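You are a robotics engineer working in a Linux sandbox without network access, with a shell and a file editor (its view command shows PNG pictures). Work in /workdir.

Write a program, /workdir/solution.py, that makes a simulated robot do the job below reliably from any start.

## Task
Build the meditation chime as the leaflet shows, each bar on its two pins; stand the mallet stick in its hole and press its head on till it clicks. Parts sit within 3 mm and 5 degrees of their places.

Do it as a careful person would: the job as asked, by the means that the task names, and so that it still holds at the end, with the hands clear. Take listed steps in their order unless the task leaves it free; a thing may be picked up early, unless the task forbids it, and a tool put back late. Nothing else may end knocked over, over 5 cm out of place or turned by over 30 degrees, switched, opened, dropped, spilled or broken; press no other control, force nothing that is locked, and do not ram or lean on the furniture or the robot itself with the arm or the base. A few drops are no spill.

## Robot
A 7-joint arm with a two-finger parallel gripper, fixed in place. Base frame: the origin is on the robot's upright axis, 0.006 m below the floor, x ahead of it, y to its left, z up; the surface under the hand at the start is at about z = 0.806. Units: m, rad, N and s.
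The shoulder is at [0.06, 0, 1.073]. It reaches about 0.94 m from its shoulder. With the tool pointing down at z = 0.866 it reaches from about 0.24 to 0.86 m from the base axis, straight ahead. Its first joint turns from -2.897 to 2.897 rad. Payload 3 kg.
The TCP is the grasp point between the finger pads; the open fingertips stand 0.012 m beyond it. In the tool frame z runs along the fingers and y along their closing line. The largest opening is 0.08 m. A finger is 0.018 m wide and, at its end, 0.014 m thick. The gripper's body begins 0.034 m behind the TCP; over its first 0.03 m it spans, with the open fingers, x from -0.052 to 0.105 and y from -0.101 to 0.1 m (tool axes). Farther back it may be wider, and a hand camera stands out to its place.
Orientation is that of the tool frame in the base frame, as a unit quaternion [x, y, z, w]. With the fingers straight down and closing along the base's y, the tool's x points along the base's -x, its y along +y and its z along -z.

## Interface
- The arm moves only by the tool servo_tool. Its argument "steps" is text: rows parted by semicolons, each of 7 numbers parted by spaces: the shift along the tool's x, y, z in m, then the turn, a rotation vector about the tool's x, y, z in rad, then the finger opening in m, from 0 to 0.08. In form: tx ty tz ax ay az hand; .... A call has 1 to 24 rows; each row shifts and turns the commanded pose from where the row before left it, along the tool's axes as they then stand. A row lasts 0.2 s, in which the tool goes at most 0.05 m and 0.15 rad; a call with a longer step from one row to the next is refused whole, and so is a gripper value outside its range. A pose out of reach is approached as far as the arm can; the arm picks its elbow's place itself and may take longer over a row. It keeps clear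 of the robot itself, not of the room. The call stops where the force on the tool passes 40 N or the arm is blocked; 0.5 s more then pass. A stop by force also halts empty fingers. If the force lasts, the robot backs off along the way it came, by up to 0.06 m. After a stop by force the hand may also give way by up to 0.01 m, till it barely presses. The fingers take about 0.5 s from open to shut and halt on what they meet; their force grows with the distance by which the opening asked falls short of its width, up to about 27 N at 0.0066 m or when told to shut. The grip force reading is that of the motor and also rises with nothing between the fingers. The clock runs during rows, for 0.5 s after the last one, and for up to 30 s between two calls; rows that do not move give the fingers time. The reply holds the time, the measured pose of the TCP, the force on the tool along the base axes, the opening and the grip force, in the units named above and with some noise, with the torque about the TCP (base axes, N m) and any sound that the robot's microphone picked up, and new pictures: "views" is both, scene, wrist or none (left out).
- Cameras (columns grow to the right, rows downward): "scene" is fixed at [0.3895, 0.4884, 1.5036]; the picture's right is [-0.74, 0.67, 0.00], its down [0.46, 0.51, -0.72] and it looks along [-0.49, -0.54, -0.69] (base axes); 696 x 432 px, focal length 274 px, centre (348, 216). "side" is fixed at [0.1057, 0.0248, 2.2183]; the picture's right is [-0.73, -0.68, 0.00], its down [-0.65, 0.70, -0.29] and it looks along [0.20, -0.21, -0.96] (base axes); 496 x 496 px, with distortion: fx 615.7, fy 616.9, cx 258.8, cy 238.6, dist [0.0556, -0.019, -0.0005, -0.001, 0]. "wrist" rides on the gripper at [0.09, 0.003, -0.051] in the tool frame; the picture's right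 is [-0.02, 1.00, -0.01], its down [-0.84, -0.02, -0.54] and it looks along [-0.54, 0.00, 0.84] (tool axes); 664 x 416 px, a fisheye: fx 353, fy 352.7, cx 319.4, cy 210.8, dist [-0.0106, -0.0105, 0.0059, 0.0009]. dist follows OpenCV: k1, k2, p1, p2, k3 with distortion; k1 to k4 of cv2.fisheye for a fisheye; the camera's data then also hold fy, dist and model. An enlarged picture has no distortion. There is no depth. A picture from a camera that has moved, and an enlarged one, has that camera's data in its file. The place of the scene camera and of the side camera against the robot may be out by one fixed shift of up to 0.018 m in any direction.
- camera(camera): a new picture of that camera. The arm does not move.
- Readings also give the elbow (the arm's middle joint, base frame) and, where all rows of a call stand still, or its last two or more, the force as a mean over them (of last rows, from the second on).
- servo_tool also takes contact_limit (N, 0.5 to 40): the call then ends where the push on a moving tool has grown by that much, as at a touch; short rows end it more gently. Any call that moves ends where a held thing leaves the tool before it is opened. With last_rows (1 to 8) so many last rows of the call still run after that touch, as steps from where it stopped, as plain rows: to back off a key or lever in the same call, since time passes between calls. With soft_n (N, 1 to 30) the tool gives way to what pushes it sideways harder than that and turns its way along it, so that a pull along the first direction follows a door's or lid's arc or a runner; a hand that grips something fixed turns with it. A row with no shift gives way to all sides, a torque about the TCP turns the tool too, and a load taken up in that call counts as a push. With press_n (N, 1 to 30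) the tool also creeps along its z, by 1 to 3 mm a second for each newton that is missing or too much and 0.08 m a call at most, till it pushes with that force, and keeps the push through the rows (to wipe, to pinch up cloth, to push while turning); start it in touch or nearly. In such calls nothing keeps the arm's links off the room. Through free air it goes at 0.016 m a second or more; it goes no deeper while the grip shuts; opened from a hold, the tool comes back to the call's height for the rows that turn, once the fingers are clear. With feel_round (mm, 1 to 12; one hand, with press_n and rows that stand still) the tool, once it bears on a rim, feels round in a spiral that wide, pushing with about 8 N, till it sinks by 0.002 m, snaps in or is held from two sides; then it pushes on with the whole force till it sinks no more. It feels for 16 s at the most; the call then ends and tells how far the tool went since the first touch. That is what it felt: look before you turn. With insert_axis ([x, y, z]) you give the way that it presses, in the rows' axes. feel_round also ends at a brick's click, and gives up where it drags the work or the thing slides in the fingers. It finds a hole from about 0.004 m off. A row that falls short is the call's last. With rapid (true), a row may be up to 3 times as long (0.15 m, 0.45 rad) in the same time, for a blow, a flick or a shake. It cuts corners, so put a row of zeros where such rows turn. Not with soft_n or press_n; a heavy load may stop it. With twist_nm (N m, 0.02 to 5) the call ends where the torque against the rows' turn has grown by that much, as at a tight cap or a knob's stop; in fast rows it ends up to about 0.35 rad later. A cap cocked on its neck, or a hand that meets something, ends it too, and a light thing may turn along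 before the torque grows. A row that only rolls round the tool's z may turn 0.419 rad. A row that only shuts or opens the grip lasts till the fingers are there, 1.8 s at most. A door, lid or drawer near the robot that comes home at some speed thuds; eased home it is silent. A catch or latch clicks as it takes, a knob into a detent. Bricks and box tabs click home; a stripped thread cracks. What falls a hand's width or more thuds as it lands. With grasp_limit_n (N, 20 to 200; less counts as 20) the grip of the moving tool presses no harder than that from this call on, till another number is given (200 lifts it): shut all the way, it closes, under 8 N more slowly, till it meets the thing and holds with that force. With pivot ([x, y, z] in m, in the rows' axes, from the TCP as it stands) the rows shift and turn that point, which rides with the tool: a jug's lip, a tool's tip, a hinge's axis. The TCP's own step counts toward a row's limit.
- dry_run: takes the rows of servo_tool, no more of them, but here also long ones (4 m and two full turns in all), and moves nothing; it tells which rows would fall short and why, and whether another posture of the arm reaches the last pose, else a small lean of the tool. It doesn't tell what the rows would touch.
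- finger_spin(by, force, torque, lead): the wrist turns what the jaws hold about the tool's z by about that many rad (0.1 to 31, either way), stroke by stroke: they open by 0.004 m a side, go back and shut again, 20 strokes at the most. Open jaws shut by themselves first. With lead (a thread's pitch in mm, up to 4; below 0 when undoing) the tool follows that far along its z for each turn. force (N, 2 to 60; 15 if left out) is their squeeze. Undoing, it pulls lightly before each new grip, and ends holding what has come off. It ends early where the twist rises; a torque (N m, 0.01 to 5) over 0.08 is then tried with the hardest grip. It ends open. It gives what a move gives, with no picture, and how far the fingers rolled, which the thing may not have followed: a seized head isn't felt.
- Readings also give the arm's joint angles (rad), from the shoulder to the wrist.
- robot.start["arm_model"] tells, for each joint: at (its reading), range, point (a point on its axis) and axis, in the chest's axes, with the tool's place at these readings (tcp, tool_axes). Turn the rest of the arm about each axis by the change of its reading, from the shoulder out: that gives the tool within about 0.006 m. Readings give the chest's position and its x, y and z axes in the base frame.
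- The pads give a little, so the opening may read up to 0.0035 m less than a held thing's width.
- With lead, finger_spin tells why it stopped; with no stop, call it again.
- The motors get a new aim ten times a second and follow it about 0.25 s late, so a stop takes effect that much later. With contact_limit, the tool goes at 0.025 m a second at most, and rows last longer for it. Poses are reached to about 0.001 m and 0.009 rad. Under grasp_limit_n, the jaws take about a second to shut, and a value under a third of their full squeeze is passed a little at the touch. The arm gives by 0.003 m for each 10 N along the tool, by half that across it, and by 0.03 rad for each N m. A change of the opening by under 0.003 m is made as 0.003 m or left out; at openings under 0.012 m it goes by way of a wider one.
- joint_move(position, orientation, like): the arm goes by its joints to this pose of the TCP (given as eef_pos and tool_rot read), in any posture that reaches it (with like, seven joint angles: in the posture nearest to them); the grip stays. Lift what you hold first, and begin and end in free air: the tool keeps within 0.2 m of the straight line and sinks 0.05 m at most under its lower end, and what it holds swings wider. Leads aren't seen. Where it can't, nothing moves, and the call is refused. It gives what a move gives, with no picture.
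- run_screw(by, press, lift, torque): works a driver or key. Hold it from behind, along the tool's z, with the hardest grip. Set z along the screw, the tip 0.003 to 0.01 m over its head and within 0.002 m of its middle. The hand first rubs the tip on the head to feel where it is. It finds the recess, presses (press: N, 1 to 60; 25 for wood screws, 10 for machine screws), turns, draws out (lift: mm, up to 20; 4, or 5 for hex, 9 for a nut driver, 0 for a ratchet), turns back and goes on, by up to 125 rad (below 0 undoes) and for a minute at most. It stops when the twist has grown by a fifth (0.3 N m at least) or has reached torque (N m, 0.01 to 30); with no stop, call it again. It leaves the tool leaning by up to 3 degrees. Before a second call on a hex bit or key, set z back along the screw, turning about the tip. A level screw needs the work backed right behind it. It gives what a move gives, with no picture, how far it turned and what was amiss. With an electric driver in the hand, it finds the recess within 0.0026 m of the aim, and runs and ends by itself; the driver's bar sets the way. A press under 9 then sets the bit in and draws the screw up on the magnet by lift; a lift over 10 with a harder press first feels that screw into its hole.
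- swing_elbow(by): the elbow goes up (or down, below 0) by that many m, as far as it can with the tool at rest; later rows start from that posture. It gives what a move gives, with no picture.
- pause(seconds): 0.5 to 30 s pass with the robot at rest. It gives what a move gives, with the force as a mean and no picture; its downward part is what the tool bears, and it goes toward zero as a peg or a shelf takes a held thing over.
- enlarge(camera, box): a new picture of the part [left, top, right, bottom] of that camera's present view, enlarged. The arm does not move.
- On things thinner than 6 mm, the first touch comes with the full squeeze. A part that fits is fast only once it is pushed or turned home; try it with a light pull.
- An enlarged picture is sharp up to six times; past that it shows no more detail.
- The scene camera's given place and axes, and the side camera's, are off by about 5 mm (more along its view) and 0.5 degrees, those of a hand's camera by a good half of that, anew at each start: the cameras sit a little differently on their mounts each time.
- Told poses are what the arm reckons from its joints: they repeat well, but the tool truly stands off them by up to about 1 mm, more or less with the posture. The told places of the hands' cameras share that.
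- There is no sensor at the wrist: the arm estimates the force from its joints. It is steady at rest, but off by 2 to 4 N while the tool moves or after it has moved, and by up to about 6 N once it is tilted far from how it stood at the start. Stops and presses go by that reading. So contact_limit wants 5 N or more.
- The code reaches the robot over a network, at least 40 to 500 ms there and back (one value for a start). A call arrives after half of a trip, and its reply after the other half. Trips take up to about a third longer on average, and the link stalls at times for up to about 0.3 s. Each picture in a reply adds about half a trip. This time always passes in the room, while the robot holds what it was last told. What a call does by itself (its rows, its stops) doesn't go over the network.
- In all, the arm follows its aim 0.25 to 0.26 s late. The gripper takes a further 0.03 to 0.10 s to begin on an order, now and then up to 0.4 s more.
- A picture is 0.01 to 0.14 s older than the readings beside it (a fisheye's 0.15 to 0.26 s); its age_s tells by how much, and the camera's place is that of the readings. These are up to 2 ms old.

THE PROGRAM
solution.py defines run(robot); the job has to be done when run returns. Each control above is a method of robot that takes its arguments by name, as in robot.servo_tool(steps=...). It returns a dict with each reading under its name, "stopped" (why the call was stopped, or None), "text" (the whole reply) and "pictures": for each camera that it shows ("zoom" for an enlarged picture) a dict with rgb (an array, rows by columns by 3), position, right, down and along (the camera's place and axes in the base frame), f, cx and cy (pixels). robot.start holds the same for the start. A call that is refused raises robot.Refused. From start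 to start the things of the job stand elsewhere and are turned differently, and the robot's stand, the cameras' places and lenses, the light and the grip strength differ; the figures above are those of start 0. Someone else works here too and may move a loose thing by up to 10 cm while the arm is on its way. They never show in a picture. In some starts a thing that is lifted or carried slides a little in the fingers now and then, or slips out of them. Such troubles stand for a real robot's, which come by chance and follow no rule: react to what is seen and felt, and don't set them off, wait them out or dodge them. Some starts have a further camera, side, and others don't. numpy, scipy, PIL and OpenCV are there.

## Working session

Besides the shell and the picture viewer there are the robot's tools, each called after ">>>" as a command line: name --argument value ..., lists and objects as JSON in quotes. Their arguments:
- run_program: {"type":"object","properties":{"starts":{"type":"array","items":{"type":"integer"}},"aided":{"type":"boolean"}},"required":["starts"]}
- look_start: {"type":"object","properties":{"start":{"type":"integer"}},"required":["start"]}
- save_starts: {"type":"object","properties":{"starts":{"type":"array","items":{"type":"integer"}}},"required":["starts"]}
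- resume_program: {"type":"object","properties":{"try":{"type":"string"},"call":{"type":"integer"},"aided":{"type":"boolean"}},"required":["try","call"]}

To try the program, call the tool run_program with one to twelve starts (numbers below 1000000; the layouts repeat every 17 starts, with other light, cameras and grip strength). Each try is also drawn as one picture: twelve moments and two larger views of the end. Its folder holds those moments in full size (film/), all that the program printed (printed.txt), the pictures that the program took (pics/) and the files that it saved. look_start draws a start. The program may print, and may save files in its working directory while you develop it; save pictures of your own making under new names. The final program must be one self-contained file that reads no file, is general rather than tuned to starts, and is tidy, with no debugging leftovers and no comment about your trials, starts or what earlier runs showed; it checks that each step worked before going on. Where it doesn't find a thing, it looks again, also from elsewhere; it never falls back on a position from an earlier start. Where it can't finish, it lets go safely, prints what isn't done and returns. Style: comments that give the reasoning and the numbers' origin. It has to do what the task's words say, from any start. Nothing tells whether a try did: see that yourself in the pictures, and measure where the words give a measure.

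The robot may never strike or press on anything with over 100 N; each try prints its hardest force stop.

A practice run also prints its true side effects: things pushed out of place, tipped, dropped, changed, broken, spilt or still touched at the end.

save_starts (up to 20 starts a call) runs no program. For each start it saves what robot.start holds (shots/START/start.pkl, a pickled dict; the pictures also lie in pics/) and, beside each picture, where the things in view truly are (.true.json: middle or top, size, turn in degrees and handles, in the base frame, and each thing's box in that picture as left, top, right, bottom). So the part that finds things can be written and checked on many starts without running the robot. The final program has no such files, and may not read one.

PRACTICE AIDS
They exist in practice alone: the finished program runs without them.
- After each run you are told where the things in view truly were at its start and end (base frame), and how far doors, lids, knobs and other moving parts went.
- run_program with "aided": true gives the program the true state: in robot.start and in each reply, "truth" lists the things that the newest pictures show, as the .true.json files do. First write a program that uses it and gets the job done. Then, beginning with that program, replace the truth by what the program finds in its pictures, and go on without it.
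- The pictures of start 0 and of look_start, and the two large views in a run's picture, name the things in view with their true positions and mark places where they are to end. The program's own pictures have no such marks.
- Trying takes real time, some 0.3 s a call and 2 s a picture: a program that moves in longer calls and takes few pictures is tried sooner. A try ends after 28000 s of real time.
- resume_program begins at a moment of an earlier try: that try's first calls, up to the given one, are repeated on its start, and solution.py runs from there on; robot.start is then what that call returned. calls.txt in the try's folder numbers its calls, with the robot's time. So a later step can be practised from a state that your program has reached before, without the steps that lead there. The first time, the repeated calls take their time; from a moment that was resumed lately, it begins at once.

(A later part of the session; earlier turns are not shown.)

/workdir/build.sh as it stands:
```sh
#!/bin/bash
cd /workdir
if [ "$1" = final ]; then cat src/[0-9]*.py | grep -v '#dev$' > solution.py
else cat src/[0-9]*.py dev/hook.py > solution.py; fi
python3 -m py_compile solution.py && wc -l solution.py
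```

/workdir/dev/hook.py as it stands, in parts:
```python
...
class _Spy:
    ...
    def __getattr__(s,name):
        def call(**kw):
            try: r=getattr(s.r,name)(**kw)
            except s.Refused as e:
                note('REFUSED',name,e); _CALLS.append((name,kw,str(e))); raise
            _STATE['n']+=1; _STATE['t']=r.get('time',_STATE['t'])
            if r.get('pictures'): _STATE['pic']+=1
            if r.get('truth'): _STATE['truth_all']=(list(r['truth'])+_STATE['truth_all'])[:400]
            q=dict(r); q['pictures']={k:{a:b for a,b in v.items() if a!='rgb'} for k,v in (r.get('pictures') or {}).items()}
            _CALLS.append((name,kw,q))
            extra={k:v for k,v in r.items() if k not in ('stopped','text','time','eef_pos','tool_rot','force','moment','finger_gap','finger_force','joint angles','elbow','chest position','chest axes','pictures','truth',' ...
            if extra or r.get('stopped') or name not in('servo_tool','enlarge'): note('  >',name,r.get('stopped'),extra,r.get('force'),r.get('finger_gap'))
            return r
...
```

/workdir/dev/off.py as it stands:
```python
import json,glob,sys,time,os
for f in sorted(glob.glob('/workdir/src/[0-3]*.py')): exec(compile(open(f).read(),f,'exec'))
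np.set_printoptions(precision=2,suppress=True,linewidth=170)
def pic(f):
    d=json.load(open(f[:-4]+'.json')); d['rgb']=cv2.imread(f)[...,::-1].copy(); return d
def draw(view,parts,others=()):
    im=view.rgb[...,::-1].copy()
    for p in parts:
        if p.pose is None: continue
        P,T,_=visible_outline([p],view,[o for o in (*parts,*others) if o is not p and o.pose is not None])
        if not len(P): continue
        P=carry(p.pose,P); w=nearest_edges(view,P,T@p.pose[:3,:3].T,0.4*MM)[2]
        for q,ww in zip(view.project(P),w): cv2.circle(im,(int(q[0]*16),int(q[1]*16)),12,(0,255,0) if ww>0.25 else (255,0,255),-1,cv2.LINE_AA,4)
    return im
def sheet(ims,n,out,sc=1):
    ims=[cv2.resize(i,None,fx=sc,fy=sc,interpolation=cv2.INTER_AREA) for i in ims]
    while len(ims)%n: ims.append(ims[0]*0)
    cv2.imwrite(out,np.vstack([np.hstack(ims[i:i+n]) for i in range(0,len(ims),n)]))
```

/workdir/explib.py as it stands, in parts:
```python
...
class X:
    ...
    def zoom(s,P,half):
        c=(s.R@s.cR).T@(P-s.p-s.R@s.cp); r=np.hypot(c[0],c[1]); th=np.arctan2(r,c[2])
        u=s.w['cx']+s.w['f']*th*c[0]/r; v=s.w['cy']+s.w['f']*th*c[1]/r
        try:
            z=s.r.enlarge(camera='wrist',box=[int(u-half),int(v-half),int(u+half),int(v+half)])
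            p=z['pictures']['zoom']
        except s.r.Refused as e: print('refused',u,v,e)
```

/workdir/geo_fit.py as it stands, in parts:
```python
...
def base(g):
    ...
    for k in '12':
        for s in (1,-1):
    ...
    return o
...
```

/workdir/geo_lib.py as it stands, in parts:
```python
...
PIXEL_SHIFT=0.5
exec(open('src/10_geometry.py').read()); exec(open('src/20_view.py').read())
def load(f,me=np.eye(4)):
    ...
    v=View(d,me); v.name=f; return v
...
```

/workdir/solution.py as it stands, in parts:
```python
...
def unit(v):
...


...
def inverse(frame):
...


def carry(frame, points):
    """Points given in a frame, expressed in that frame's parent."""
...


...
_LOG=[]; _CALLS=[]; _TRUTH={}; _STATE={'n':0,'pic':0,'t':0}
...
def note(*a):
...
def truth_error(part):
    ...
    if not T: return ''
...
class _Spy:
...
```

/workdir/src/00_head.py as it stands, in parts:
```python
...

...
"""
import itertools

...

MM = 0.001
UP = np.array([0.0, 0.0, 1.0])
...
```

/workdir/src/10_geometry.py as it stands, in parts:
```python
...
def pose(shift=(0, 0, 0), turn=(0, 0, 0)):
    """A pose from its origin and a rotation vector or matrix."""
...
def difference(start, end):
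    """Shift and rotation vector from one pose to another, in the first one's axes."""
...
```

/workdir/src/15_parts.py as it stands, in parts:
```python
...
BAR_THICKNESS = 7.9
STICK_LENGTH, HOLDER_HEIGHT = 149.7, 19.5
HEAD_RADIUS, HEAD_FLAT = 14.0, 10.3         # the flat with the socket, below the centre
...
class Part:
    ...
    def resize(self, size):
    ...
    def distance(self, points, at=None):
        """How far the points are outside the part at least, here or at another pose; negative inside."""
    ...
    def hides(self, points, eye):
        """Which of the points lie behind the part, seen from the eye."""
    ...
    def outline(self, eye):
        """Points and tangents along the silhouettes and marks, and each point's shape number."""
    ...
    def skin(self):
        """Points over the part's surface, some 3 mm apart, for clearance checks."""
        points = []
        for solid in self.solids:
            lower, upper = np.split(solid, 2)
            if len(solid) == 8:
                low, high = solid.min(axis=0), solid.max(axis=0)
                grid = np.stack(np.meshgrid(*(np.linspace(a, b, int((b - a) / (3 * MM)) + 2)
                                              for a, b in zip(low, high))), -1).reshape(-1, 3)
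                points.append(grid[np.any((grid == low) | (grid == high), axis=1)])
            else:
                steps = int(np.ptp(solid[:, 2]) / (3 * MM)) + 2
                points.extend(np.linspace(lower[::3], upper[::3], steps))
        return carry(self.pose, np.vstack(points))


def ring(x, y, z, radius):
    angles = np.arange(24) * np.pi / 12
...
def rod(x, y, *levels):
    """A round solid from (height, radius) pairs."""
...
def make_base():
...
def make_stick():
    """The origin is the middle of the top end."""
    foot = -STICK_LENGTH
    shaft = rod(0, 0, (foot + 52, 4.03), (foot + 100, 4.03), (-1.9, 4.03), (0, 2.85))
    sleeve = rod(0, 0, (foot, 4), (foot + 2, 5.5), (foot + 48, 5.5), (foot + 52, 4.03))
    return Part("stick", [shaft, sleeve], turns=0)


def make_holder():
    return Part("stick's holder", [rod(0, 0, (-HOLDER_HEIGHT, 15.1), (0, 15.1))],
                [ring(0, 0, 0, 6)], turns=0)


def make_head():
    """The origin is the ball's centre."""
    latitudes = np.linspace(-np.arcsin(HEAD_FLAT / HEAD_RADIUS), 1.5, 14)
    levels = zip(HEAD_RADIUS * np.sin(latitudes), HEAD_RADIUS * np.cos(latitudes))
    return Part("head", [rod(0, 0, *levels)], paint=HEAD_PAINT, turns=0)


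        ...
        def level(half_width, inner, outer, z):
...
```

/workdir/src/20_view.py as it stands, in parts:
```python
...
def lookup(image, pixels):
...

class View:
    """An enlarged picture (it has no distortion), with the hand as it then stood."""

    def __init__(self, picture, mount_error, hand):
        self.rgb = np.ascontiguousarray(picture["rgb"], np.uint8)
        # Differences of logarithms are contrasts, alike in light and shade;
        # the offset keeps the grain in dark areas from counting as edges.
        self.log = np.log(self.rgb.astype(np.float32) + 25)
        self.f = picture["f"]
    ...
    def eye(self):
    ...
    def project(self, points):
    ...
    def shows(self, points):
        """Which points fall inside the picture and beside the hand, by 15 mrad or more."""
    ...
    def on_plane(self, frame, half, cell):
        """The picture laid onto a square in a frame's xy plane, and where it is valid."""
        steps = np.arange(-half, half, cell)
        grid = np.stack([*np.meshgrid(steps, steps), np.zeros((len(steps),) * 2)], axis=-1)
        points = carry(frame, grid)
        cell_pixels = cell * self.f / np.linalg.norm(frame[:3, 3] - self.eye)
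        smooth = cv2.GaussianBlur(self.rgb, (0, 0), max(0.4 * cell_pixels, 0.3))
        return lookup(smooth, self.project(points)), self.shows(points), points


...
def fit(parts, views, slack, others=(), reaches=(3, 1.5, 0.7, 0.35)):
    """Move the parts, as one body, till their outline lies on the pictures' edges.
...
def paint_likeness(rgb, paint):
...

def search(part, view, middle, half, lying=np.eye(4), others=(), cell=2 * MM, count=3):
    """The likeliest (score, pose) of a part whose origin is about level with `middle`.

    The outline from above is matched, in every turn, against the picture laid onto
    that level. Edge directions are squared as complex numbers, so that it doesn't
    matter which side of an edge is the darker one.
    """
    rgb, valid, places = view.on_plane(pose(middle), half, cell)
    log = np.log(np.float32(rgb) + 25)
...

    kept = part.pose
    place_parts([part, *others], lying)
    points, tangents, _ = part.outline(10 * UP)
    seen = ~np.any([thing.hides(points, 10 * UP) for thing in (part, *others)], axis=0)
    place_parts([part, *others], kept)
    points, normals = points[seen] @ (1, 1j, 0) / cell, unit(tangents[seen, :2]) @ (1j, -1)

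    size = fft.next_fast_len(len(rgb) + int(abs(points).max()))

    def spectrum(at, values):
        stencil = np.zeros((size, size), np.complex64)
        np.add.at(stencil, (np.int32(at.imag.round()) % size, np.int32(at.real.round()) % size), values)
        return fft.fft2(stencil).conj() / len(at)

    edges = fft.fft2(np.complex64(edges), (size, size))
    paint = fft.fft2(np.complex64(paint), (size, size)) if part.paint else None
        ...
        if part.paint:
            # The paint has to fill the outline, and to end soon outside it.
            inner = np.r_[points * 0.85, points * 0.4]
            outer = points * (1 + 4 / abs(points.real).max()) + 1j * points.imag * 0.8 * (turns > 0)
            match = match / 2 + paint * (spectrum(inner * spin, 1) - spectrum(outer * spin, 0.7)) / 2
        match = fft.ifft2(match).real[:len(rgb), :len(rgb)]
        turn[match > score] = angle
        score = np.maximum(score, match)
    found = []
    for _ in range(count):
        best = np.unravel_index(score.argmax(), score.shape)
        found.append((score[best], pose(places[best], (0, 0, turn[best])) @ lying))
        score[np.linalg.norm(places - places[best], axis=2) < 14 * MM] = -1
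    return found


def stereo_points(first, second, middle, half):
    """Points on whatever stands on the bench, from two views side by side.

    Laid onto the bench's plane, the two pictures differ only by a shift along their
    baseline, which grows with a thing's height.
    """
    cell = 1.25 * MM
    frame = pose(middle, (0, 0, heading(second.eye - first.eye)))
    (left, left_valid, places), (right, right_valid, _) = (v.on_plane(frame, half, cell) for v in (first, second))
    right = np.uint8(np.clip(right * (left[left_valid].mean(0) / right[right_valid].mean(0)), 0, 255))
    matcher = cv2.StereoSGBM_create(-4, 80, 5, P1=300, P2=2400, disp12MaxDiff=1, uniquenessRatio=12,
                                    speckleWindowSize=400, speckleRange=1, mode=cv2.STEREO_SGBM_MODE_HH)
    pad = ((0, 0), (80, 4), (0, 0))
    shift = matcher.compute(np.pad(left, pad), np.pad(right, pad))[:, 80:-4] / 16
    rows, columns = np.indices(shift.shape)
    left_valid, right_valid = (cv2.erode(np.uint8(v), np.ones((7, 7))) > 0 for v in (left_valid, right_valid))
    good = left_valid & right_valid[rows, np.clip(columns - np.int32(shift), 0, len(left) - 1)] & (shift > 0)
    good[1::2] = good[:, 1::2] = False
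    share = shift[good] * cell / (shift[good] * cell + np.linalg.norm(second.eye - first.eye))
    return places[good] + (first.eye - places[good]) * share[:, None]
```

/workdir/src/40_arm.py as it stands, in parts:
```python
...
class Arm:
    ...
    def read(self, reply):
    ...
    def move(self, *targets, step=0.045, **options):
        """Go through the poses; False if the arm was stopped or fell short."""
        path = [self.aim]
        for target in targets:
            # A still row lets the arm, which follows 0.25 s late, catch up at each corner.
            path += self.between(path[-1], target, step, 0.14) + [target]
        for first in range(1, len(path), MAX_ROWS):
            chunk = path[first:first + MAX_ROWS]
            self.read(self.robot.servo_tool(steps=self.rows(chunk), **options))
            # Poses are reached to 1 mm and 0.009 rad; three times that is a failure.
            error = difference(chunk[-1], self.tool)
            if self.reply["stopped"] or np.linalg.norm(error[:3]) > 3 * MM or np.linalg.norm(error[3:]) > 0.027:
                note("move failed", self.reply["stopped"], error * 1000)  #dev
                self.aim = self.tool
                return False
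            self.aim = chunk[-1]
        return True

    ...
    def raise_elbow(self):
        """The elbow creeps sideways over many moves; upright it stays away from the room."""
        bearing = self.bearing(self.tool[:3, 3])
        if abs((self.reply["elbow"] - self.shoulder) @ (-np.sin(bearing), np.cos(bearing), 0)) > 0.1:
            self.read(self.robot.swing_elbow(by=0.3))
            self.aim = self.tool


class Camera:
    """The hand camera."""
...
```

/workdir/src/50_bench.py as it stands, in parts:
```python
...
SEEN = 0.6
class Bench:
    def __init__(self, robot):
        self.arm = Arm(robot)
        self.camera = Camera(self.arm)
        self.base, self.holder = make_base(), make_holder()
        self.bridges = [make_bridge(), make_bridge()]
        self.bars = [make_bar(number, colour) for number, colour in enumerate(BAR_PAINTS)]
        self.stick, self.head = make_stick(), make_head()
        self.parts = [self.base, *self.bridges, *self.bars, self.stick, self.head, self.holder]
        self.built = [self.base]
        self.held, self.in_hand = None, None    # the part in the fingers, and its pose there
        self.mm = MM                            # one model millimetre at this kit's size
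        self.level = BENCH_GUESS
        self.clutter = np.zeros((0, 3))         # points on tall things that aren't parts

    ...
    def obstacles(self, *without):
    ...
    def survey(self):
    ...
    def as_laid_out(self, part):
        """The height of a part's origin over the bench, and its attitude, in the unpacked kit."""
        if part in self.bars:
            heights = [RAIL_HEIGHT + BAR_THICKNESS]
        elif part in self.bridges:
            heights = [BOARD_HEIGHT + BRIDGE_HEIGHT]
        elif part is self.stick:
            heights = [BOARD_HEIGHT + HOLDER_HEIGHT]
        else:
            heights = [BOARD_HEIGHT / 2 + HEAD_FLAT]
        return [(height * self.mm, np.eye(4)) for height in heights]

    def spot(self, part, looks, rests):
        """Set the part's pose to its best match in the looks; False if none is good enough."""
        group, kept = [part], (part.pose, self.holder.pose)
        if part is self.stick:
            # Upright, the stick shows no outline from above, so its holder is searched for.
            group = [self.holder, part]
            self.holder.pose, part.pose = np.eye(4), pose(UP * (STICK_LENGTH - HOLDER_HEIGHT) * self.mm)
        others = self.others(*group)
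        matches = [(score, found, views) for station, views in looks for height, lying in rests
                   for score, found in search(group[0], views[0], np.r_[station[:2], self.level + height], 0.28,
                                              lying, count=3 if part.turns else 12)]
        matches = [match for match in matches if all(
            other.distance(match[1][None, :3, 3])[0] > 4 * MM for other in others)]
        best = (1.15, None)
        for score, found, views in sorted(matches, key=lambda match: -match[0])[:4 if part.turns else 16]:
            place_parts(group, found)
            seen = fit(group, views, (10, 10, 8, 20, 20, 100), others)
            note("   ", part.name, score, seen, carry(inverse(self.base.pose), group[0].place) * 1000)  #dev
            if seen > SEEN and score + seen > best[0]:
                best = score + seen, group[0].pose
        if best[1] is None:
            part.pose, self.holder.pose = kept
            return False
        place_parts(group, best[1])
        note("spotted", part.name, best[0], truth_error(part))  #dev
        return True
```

```bash
cd /workdir
sed -i "s/and 'mean' not in k}/and 'mean' not in k and 'joints allow' not in k and 'times;' not in k}/" dev/hook.py
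cat > dev/t2.py <<'E'
exec(open('dev/off.py').read())
import pickle
for st in (0,6,13,21):
    s,C=pickle.load(open(f'runs/007_start{st}/calls.pkl','rb'))
    P=lambda r:pose(r['eef_pos'],Rotation.from_quat(r['tool_rot']).as_matrix())
    for hyp in ('keep','after','before'):
        aim=P(s); E=[]; last=s
        for n,kw,r in C:
            if n=='swing_elbow':
                if hyp=='after': aim=P(r)
                if hyp=='before': aim=P(last)
                if hyp=='keep' and st<7: print('   swing',last['elbow'],r['elbow'],last['joint angles'][:3],r['joint angles'][:3],difference(P(last),P(r))*1000)
            if n=='servo_tool':
                for row in kw['steps'].split(';'):
                    v=np.float64(row.split()); aim=aim@pose(v[:3],v[3:6])
                E.append(difference(aim,P(r))*1000)
            if 'eef_pos' in r: last=r
        print(st,hyp,np.sqrt(np.mean(np.square(E),0)))
E
python3 dev/t2.py; grep stick runs/007_start13/log.txt | cut -d' ' -f4-; grep -A16 "== 4 " all.txt | grep -E "base|head"
```

```text
   swing [-0.04, 0.1651, 1.3361] [-0.0428, 0.0198, 1.3821] [-0.738, -0.805, 0.731] [-0.037, -0.574, 0.201] [-0.16 -0.23  0.4   0.    0.    0.  ]
   swing [-0.0429, 0.2132, 1.2979] [-0.0429, 0.2132, 1.2979] [-0.935, -1.019, 0.559] [-0.935, -1.019, 0.557] [-0.1  -0.01  0.01 -1.47  1.35  0.07]
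   swing [0.0661, 0.2971, 1.2089] [0.065, 0.2969, 1.209] [-1.44, -1.354, 0.567] [-1.44, -1.354, 0.565] [ 0.08 -0.04 -0.11  0.17 -0.11  2.34]
   swing [0.091, 0.2272, 1.305] [-0.0018, 0.0888, 1.3809] [-1.414, -0.913, 0.927] [-0.738, -0.574, 0.304] [0.42 0.15 0.09 0.   0.   0.  ]
0 keep [0.28 0.74 0.29 2.94 2.37 3.32]
0 after [0.6  0.53 0.93 4.83 3.   2.9 ]
0 before [0.66 0.54 0.94 4.75 2.96 2.98]
   swing [0.004, -0.1371, 1.3639] [-0.017, -0.087, 1.378] [0.881, -0.672, -0.562] [0.609, -0.595, -0.344] [ 0.06  0.22  0.2  -1.99 -0.2  -1.99]
6 keep [0.31 0.51 0.33 2.14 2.15 2.99]
6 after [1.   1.48 1.13 3.56 4.99 4.77]
6 before [1.44 2.31 1.58 3.66 6.15 6.53]
13 keep [1.   0.56 0.5  1.61 2.45 2.85]
13 after [1.   0.56 0.5  1.61 2.45 2.85]
13 before [1.   0.56 0.5  1.61 2.45 2.85]
21 keep [0.52 0.4  0.47 1.7  2.08 2.28]
21 after [0.71 0.5  0.47 2.16 3.47 2.33]
21 before [0.61 0.48 0.55 2.41 3.49 2.16]
    stick 0.92 0.61 [174.4 183.7 -8.8]
    stick 0.78 0.71 [173.2 183.1 -10.7]
    stick 0.75 0.57 [174.9 186.6 -10.2]
    stick 0.67 0.33 [-225.3 192.8 -10.9]
    stick 0.56 0.29 [-228.0 192.6 -10.9]
    stick 0.55 0.31 [412.6 124.2 0.3]
    stick 0.55 0.32 [404.0 133.6 0.1]
    stick 0.52 0.39 [449.7 135.5 -9.8]
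    stick 0.46 0.35 [-224.8 195.0 -20.1]
    stick 0.45 0.43 [370.5 -52.3 -6.3]
    stick 0.44 0.40 [375.3 -60.2 -5.9]
    stick 0.44 0.47 [357.5 73.5 0.3]
    stick 0.42 0.42 [-323.8 29.7 -5.4]
    stick 0.41 0.40 [-256.3 24.7 -10.9]
    stick 0.40 0.32 [464.1 125.9 -12.6]
    stick 0.40 0.38 [-381.5 33.7 -14.6]
spotted stick 1.53 truth err [-7.9 -21.4 0.3]
      chime base [0.421, -0.02, 0.821] [0.337, 0.127, 0.05] -92.0 0 [0.795, 0.846] {}
      mallet head [0.638, 0.271, 0.808] [0.029, 0.028, 0.025] 164.0 0 [0.795, 0.82] {}
```

```bash
cd /workdir; cat > dev/replay.py <<'E'
"""usage: exec this after setting RUN (folder) and SRC (program). Gives Replay robot + helpers."""
import json,glob,sys,time,os,pickle
os.environ['REPLAY']='1'
import numpy as np, cv2
np.set_printoptions(precision=2,suppress=True,linewidth=170)
class End(BaseException): pass
class Replay:
    class Refused(Exception): pass
    def __init__(s,run,stop=10**9):
        s.start,s.C=pickle.load(open(run+'/calls.pkl','rb')); s.F=sorted(glob.glob(run+'/pics/*zoom.png'),key=lambda f:int(os.path.basename(f).split('_')[0])); s.i=s.k=0; s.stop=stop
    def __getattr__(s,name):
        def call(**kw):
            if s.i>=min(len(s.C),s.stop): raise End('end')
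            n,k,r=s.C[s.i]; s.i+=1
            if n!=name: raise End(f'diverged at {s.i}: {n} vs {name}')
            if isinstance(r,str): raise s.Refused(r)
            if 'zoom' in r['pictures']: r['pictures']['zoom']['rgb']=cv2.imread(s.F[s.k])[...,::-1].copy(); s.k+=1
            return r
        return call
E
cat > p.py <<'E'
"""p.py run ncols scale picnumbers... (1-based zoom index as in log 'pN'); N:x,y,w crops"""
import sys,glob,os,cv2,numpy as np
run=glob.glob('/workdir/runs/'+sys.argv[1])[0]; n=int(sys.argv[2]); S=int(664*float(sys.argv[3]))
ims=[]
for a in sys.argv[4:]:
    if '_' in a: run=glob.glob('/workdir/runs/'+a)[0]; continue
    F=sorted(glob.glob(run+'/pics/*zoom.png'),key=lambda f:int(os.path.basename(f).split('_')[0]))
    k,_,c=a.partition(':')
    for kk in (range(int(k.split('-')[0]),int(k.split('-')[1])+1) if '-' in k else [int(k)]):
        im=cv2.imread(F[kk-1])
        if c: x,y,w=map(int,c.split(',')); im=im[y:y+w,x:x+w]
        im=cv2.resize(im,(S,S),interpolation=cv2.INTER_AREA if im.shape[0]>S else cv2.INTER_CUBIC); cv2.putText(im,str(kk),(4,18),0,0.6,(0,255,255),2); ims.append(im)
while len(ims)%n: ims.append(ims[0]*0)
cv2.imwrite('/workdir/v/a.png',np.vstack([np.hstack(ims[i:i+n]) for i in range(0,len(ims),n)]))
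E
python3 p.py 007_start13 2 0.9 11 14
```

```text
(no output)
```

View /workdir/v/a.png

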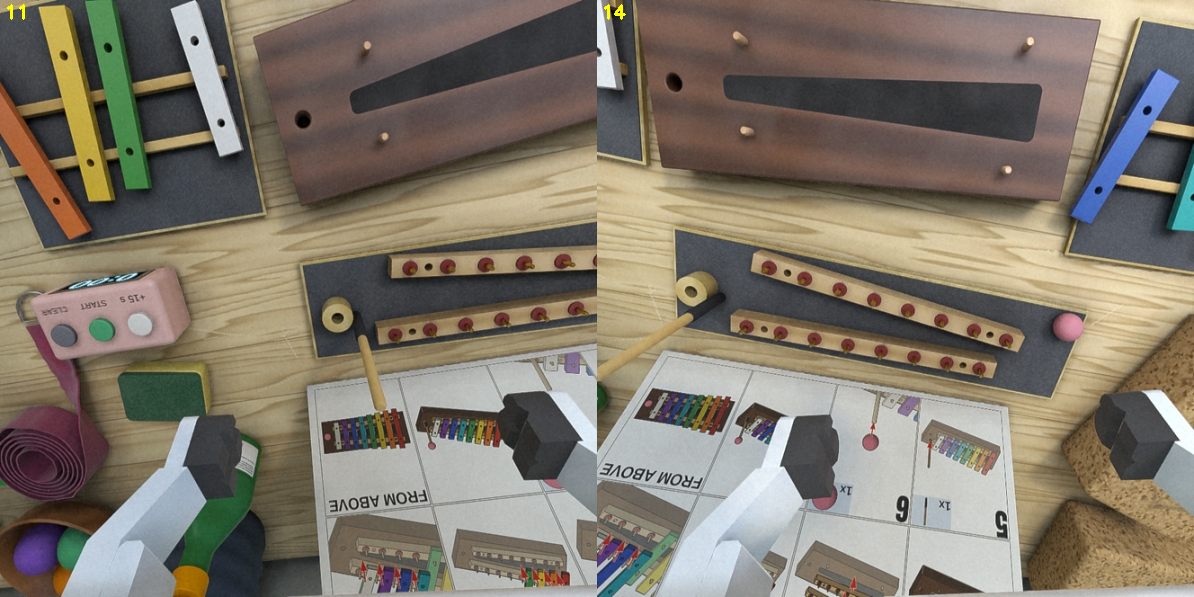

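```bash
cd /workdir
python3 - <<'E'
import re
def sub(p,*pairs):
    s=open(p).read()
    for a,b in zip(pairs[::2],pairs[1::2]):
        assert a in s,(p,a); s=s.replace(a,b)
    open(p,'w').write(s)
open('/workdir/dev/ed.py','w').write('''def sub(p,*pairs):
    p='/workdir/src/'+p; s=open(p).read()
    for a,b in zip(pairs[::2],pairs[1::2]):
        assert a in s,(p,a); s=s.replace(a,b)
    open(p,'w').write(s)
def between(p,a,b,new):
    p='/workdir/src/'+p; s=open(p).read(); i=s.index(a); j=s.index(b,i+1) if b else len(s)
    open(p,'w').write(s[:i]+new+s[j:])
''')
exec(open('/workdir/dev/ed.py').read())
between('15_parts.py','def make_holder','def make_head','')
sub('15_parts.py','STICK_LENGTH, HOLDER_HEIGHT = 149.7, 19.5','STICK_LENGTH, SHAFT_RADIUS, SLEEVE_LENGTH, SLEEVE_RADIUS = 149.7, 4.03, 52.0, 5.5\nHOLDER_HEIGHT = 19.5                        # the ring that the stick may stand in',
'''    foot = -STICK_LENGTH
    shaft = rod(0, 0, (foot + 52, 4.03), (foot + 100, 4.03), (-1.9, 4.03), (0, 2.85))
    sleeve = rod(0, 0, (foot, 4), (foot + 2, 5.5), (foot + 48, 5.5), (foot + 52, 4.03))
''','''    foot, joint = -STICK_LENGTH, SLEEVE_LENGTH - STICK_LENGTH
    shaft = rod(0, 0, (joint, SHAFT_RADIUS), (joint / 2, SHAFT_RADIUS), (-1.9, SHAFT_RADIUS), (0, 2.85))
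    sleeve = rod(0, 0, (foot, 4), (foot + 2, SLEEVE_RADIUS), (joint - 4, SLEEVE_RADIUS), (joint, SHAFT_RADIUS))
''')
between('15_parts.py','            lower, upper = np.split(solid, 2)','        return carry(self.pose, np.vstack(points))\n\n\ndef ring','''            if len(solid) == 8:
                low, high = solid.min(axis=0), solid.max(axis=0)
                grid = np.stack(np.meshgrid(*(np.linspace(a, b, int((b - a) / (3 * MM)) + 2)
                                              for a, b in zip(low, high))), -1).reshape(-1, 3)
                points.append(grid[np.any((grid == low) | (grid == high), axis=1)])
            else:
                rings = solid[::2].reshape(-1, 12, 3)
                for lower, upper in zip(rings, rings[1:]):
                    points.extend(np.linspace(lower, upper, int((upper - lower)[0, 2] / (3 * MM)) + 2))
''')
between('20_view.py','def search(part','    size = fft.next_fast_len','''def edge_field(rgb):
    """Edge directions, squared as complex numbers so that it doesn't matter which side is darker."""
    log = np.log(np.float32(rgb) + 25)
    slope = (cv2.Sobel(log, -1, 1, 0) + 1j * cv2.Sobel(log, -1, 0, 1)) / 4
    return (slope ** 2).sum(axis=2) / ((abs(slope) ** 2).sum(axis=2) + 0.2 ** 2)


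def peaks(score, places, count):
    """Indices of the best scores that are at least 14 mm apart."""
    for _ in range(count):
        best = np.unravel_index(score.argmax(), score.shape)
        yield best
        score = np.where(np.linalg.norm(places - places[best], axis=2) < 14 * MM, -1, score)


def search(part, view, middle, half, lying=np.eye(4), cell=2 * MM, count=3):
    """The likeliest (score, pose) of a part whose origin is about level with `middle`.

    The outline from above is matched, in every turn, against the picture laid onto that level.
    """
    rgb, valid, places = view.on_plane(pose(middle), half, cell)
    edges = valid * edge_field(rgb)
    paint = valid * paint_likeness(rgb, part.paint) if part.paint else None
    if part.paint and paint.sum() * cell ** 2 < (12 * MM) ** 2:
        return []

    model = copy.copy(part)
    model.pose = lying
    points, tangents, _ = model.outline(10 * UP)
    seen = ~model.hides(points, 10 * UP)
    points, normals = points[seen] @ (1, 1j, 0) / cell, unit(tangents[seen, :2]) @ (1j, -1)

''')
between('20_view.py','    found = []\n    for _ in range(count):\n        best = np.unravel_index(score.argmax(), score.shape)\n        found','def stereo_points','''    return [(score[best], pose(places[best], (0, 0, turn[best])) @ lying) for best in peaks(score, places, count)]


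def search_upright(views, middle, half, mm):
    """The likeliest (score, pose) of the stick standing on the level of `middle`.

    It has no outline from above, so its two sides are looked up in the pictures themselves.
    """
    feet = square_grid(pose(middle), half, 2 * MM)
    tops = feet + UP * STICK_LENGTH * mm
    heights = np.arange(HOLDER_HEIGHT + 6, STICK_LENGTH, 10)
    score = np.zeros(feet.shape[:2])
    for view in views:
        smooth = cv2.GaussianBlur(view.rgb, (0, 0), 1)
        edges = edge_field(smooth)
        edges, grey = np.float32(np.dstack([edges.real, edges.imag])), np.log(np.float32(smooth).mean(axis=2) + 25)
        across = unit(np.cross(UP, feet - view.eye))
        normal = -(unit(view.project(tops) - view.project(feet)) @ (1, -1j)) ** 2
        shades = []
        for height in heights:
            axis = feet + UP * height * mm
            radius = (SLEEVE_RADIUS if height < SLEEVE_LENGTH else SHAFT_RADIUS) * mm
            sides = [(lookup(edges, view.project(axis + side * radius * across)) @ (1, 1j) * normal).real
                     for side in (-1, 1)]
            score += np.minimum(*sides) * view.shows(axis) / len(heights)
            shades.append(lookup(grey, view.project(axis)))
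        # The black sleeve has to be darker than all of the wooden shaft.
        shades = np.array(shades)
        step = shades[heights > SLEEVE_LENGTH + 10].min(axis=0) - shades[heights < SLEEVE_LENGTH - 10].max(axis=0)
        score += np.clip(step, 0, 0.5) * view.shows(feet + UP * SLEEVE_LENGTH * mm)
    return [(score[best] / len(views), pose(tops[best])) for best in peaks(score, feet, 3)]


''')
sub('20_view.py','''        steps = np.arange(-half, half, cell)
        grid = np.stack([*np.meshgrid(steps, steps), np.zeros((len(steps),) * 2)], axis=-1)
        points = carry(frame, grid)
''','''        points = square_grid(frame, half, cell)
''','class View:','''def square_grid(frame, half, cell):
    steps = np.arange(-half, half, cell)
    return carry(frame, np.stack([*np.meshgrid(steps, steps), np.zeros((len(steps),) * 2)], axis=-1))


class View:''')
sub('00_head.py','import itertools','import copy\nimport itertools')
sub('40_arm.py','''            self.read(self.robot.swing_elbow(by=0.3))
            self.aim = self.tool
''','''            self.read(self.robot.swing_elbow(by=0.3))
''','''three times that is a failure.''','''far more than that is a failure.''','> 3 * MM or np.linalg.norm(error[3:]) > 0.027','> 6 * MM or np.linalg.norm(error[3:]) > 0.04')
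sub('50_bench.py','self.base, self.holder = make_base(), make_holder()','self.base = make_base()',', self.head, self.holder]',', self.head]','BOARD_HEIGHT + HOLDER_HEIGHT','BOARD_HEIGHT / 2')
between('50_bench.py','    def spot(',None,'''    def matches(self, part, looks, rests):
        for (station, views), (height, lying) in itertools.product(looks, rests):
            middle = np.r_[station[:2], self.level + height]
            if part is self.stick and lying[2, 2] > 0.9:
                found = search_upright(views, middle, 0.2, self.mm)
            else:
                found = search(part, views[0], middle, 0.28, lying, count=3 if part.turns else 8)
            yield from ((score, at, views) for score, at in found)

    def spot(self, part, looks, rests):
        """Set the part's pose to its best match in the looks; False if none is good enough."""
        others, kept = self.others(part), part.pose
        matches = [match for match in self.matches(part, looks, rests)
                   if all(other.distance(match[1][None, :3, 3])[0] > 4 * MM for other in others)]
        # Score and support add up to 1.4 or more for the right thing, to about 1 for look-alikes.
        best, best_pose = 1.2, kept
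        for score, part.pose, views in sorted(matches, key=lambda match: -match[0])[:5]:
            seen = fit([part], views, (10, 10, 8, 20, 20, 100), others)
            note("   ", part.name, score, seen, carry(inverse(self.base.pose), part.place) * 1000)  #dev
            if seen > SEEN and score + seen > best:
                best, best_pose = score + seen, part.pose
        part.pose = best_pose
        note("spotted", part.name, best, best_pose is not kept and truth_error(part))  #dev
        return best_pose is not kept


''')
E
./build.sh; cat > dev/t3.py <<'E'
exec(open('dev/replay.py').read()); exec(open('solution.py').read())
ims=[]
for st in (0,6,13,21):
    _LOG.clear(); r=Replay(f'runs/007_start{st}'); b=Bench(_Spy(r))
    # feed pictures only
    def enlarge(box,r=r,b=b):
        while r.C[r.i][0]!='enlarge': b.arm.read(r.C[r.i][2]); r.i+=1
        return Camera.enlarge(b.camera,box)
    b.camera.enlarge=enlarge; b.travel=lambda t:None; b.move=lambda *a:True
    t0=time.time(); b.survey(); print(st,time.time()-t0,*[l.split(' ',3)[3] for l in _LOG if 'stick' in l or 'head' in l],sep=' |')
    pickle.dump((b.clutter,b.level,b.mm,[p.pose for p in b.parts]),open(f'v/world{st}.pkl','wb'))
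    P=carry(inverse(b.base.pose),b.obstacles()); im=np.zeros((180,300),'f4'); i=np.int32(140-P[:,1]/0.0042); j=np.int32(P[:,0]/0.0042+150); ok=(i>=0)&(i<180)&(j>=0)&(j<300)
    np.maximum.at(im,(i[ok],j[ok]),P[ok,2]+0.036); ims.append(cv2.applyColorMap(np.uint8(np.clip(im/0.2,0,1)*255),cv2.COLORMAP_TURBO))
cv2.imwrite('v/a.png',cv2.resize(np.vstack([np.hstack(ims[:2]),np.hstack(ims[2:])]),None,fx=2,fy=2,interpolation=0))
E
python3 dev/t3.py
```

```text
981 solution.py
0 |20.91737198829651 |    stick 0.89 0.65 [173.0 210.3 116.5] |    stick 0.61 0.31 [139.9 2.1 91.6] |    stick 0.58 0.19 [135.7 3.2 111.2] |    stick 0.55 0.32 [5.4 405.9 121.9] |    stick 0.54 0.45 [343.8 176.5 113.2] |spotted stick 1.54 truth err [-0.9 -1.0 0.4] |    head 0.74 0.77 [-266.5 185.1 -32.3] |    head 0.68 0.79 [-273.7 181.3 -34.7] |    head 0.68 0.31 [-81.6 410.9 -27.7] |    head 0.67 0.73 [-266.1 176.6 -30.3] |    head 0.62 0.30 [-45.6 485.4 -2.0] |spotted head 1.51 truth err [5.9 -7.2 -6.7]
6 |22.051300525665283 |    stick 1.01 0.89 [106.3 222.5 121.2] |    stick 0.70 0.81 [105.5 223.8 121.8] |    stick 0.67 0.22 [133.2 -3.0 99.6] |    stick 0.56 0.41 [-44.0 382.9 114.6] |    stick 0.55 0.51 [380.6 145.1 108.7] |spotted stick 1.90 truth err [-0.5 -0.1 3.1] |    head 0.84 0.98 [-123.8 101.0 -28.1] |    head 0.83 1.00 [-124.7 101.9 -25.9] |    head 0.79 0.93 [-126.1 99.8 -28.0] |    head 0.59 0.37 [-103.9 385.6 -31.8] |    head 0.58 0.65 [433.8 215.1 5.7] |spotted head 1.82 truth err [1.8 1.2 0.0]
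13 |22.48694133758545 |    stick 0.79 0.90 [155.2 194.7 130.5] |    stick 0.73 0.93 [157.4 198.9 132.0] |    stick 0.62 0.44 [154.5 -3.8 117.0] |    stick 0.55 0.12 [151.2 6.7 113.6] |    stick 0.55 0.67 [136.9 339.4 126.3] |spotted stick 1.70 truth err [-0.7 0.6 -0.1] |    head 0.89 1.00 [-223.4 196.8 -19.8] |    head 0.78 1.00 [-223.1 195.0 -20.8] |    head 0.78 1.00 [-225.3 197.0 -19.8] |    head 0.51 0.33 [-18.3 405.5 -51.2] |    head 0.48 0.44 [500.0 182.0 -20.9] |spotted head 1.89 truth err [-0.3 0.9 -1.0]
21 |23.372457265853882 |    stick 1.02 0.83 [166.1 193.5 126.6] |    stick 0.64 0.70 [166.2 197.1 117.2] |    stick 0.62 0.37 [148.3 -3.5 100.3] |    stick 0.59 0.36 [150.7 -2.3 115.3] |    stick 0.56 0.59 [-401.6 120.8 110.1] |spotted stick 1.85 truth err [-1.3 0.4 2.5] |    head 0.78 0.94 [-297.0 207.7 -26.6] |    head 0.76 0.91 [-300.3 208.6 -29.1] |    head 0.73 0.91 [-296.6 208.9 -27.8] |    head 0.70 0.38 [9.1 454.0 -13.9] |    head 0.52 0.29 [-50.5 345.5 0.3] |spotted head 1.71 truth err [-0.7 -0.6 -0.1]
```

View /workdir/v/a.png

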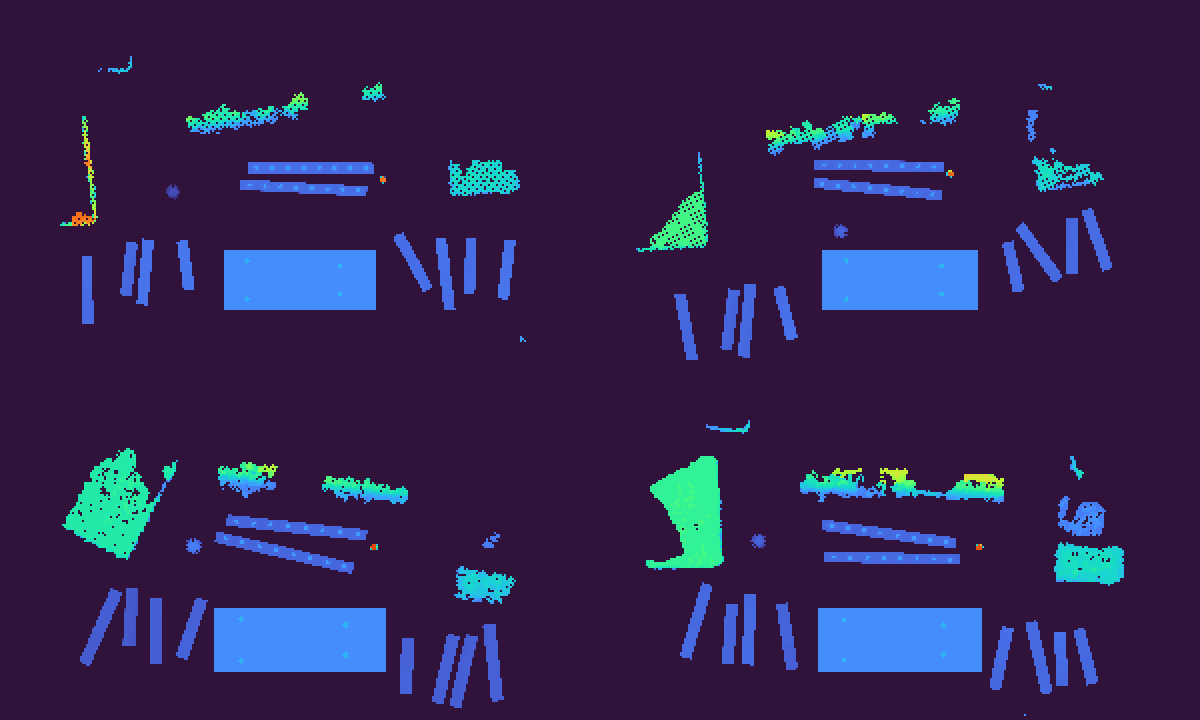

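```bash
cd /workdir; python3 p.py 007_start0 3 0.7 17 17:250,230,160 11:200,250,250
```

```text
(no output)
```

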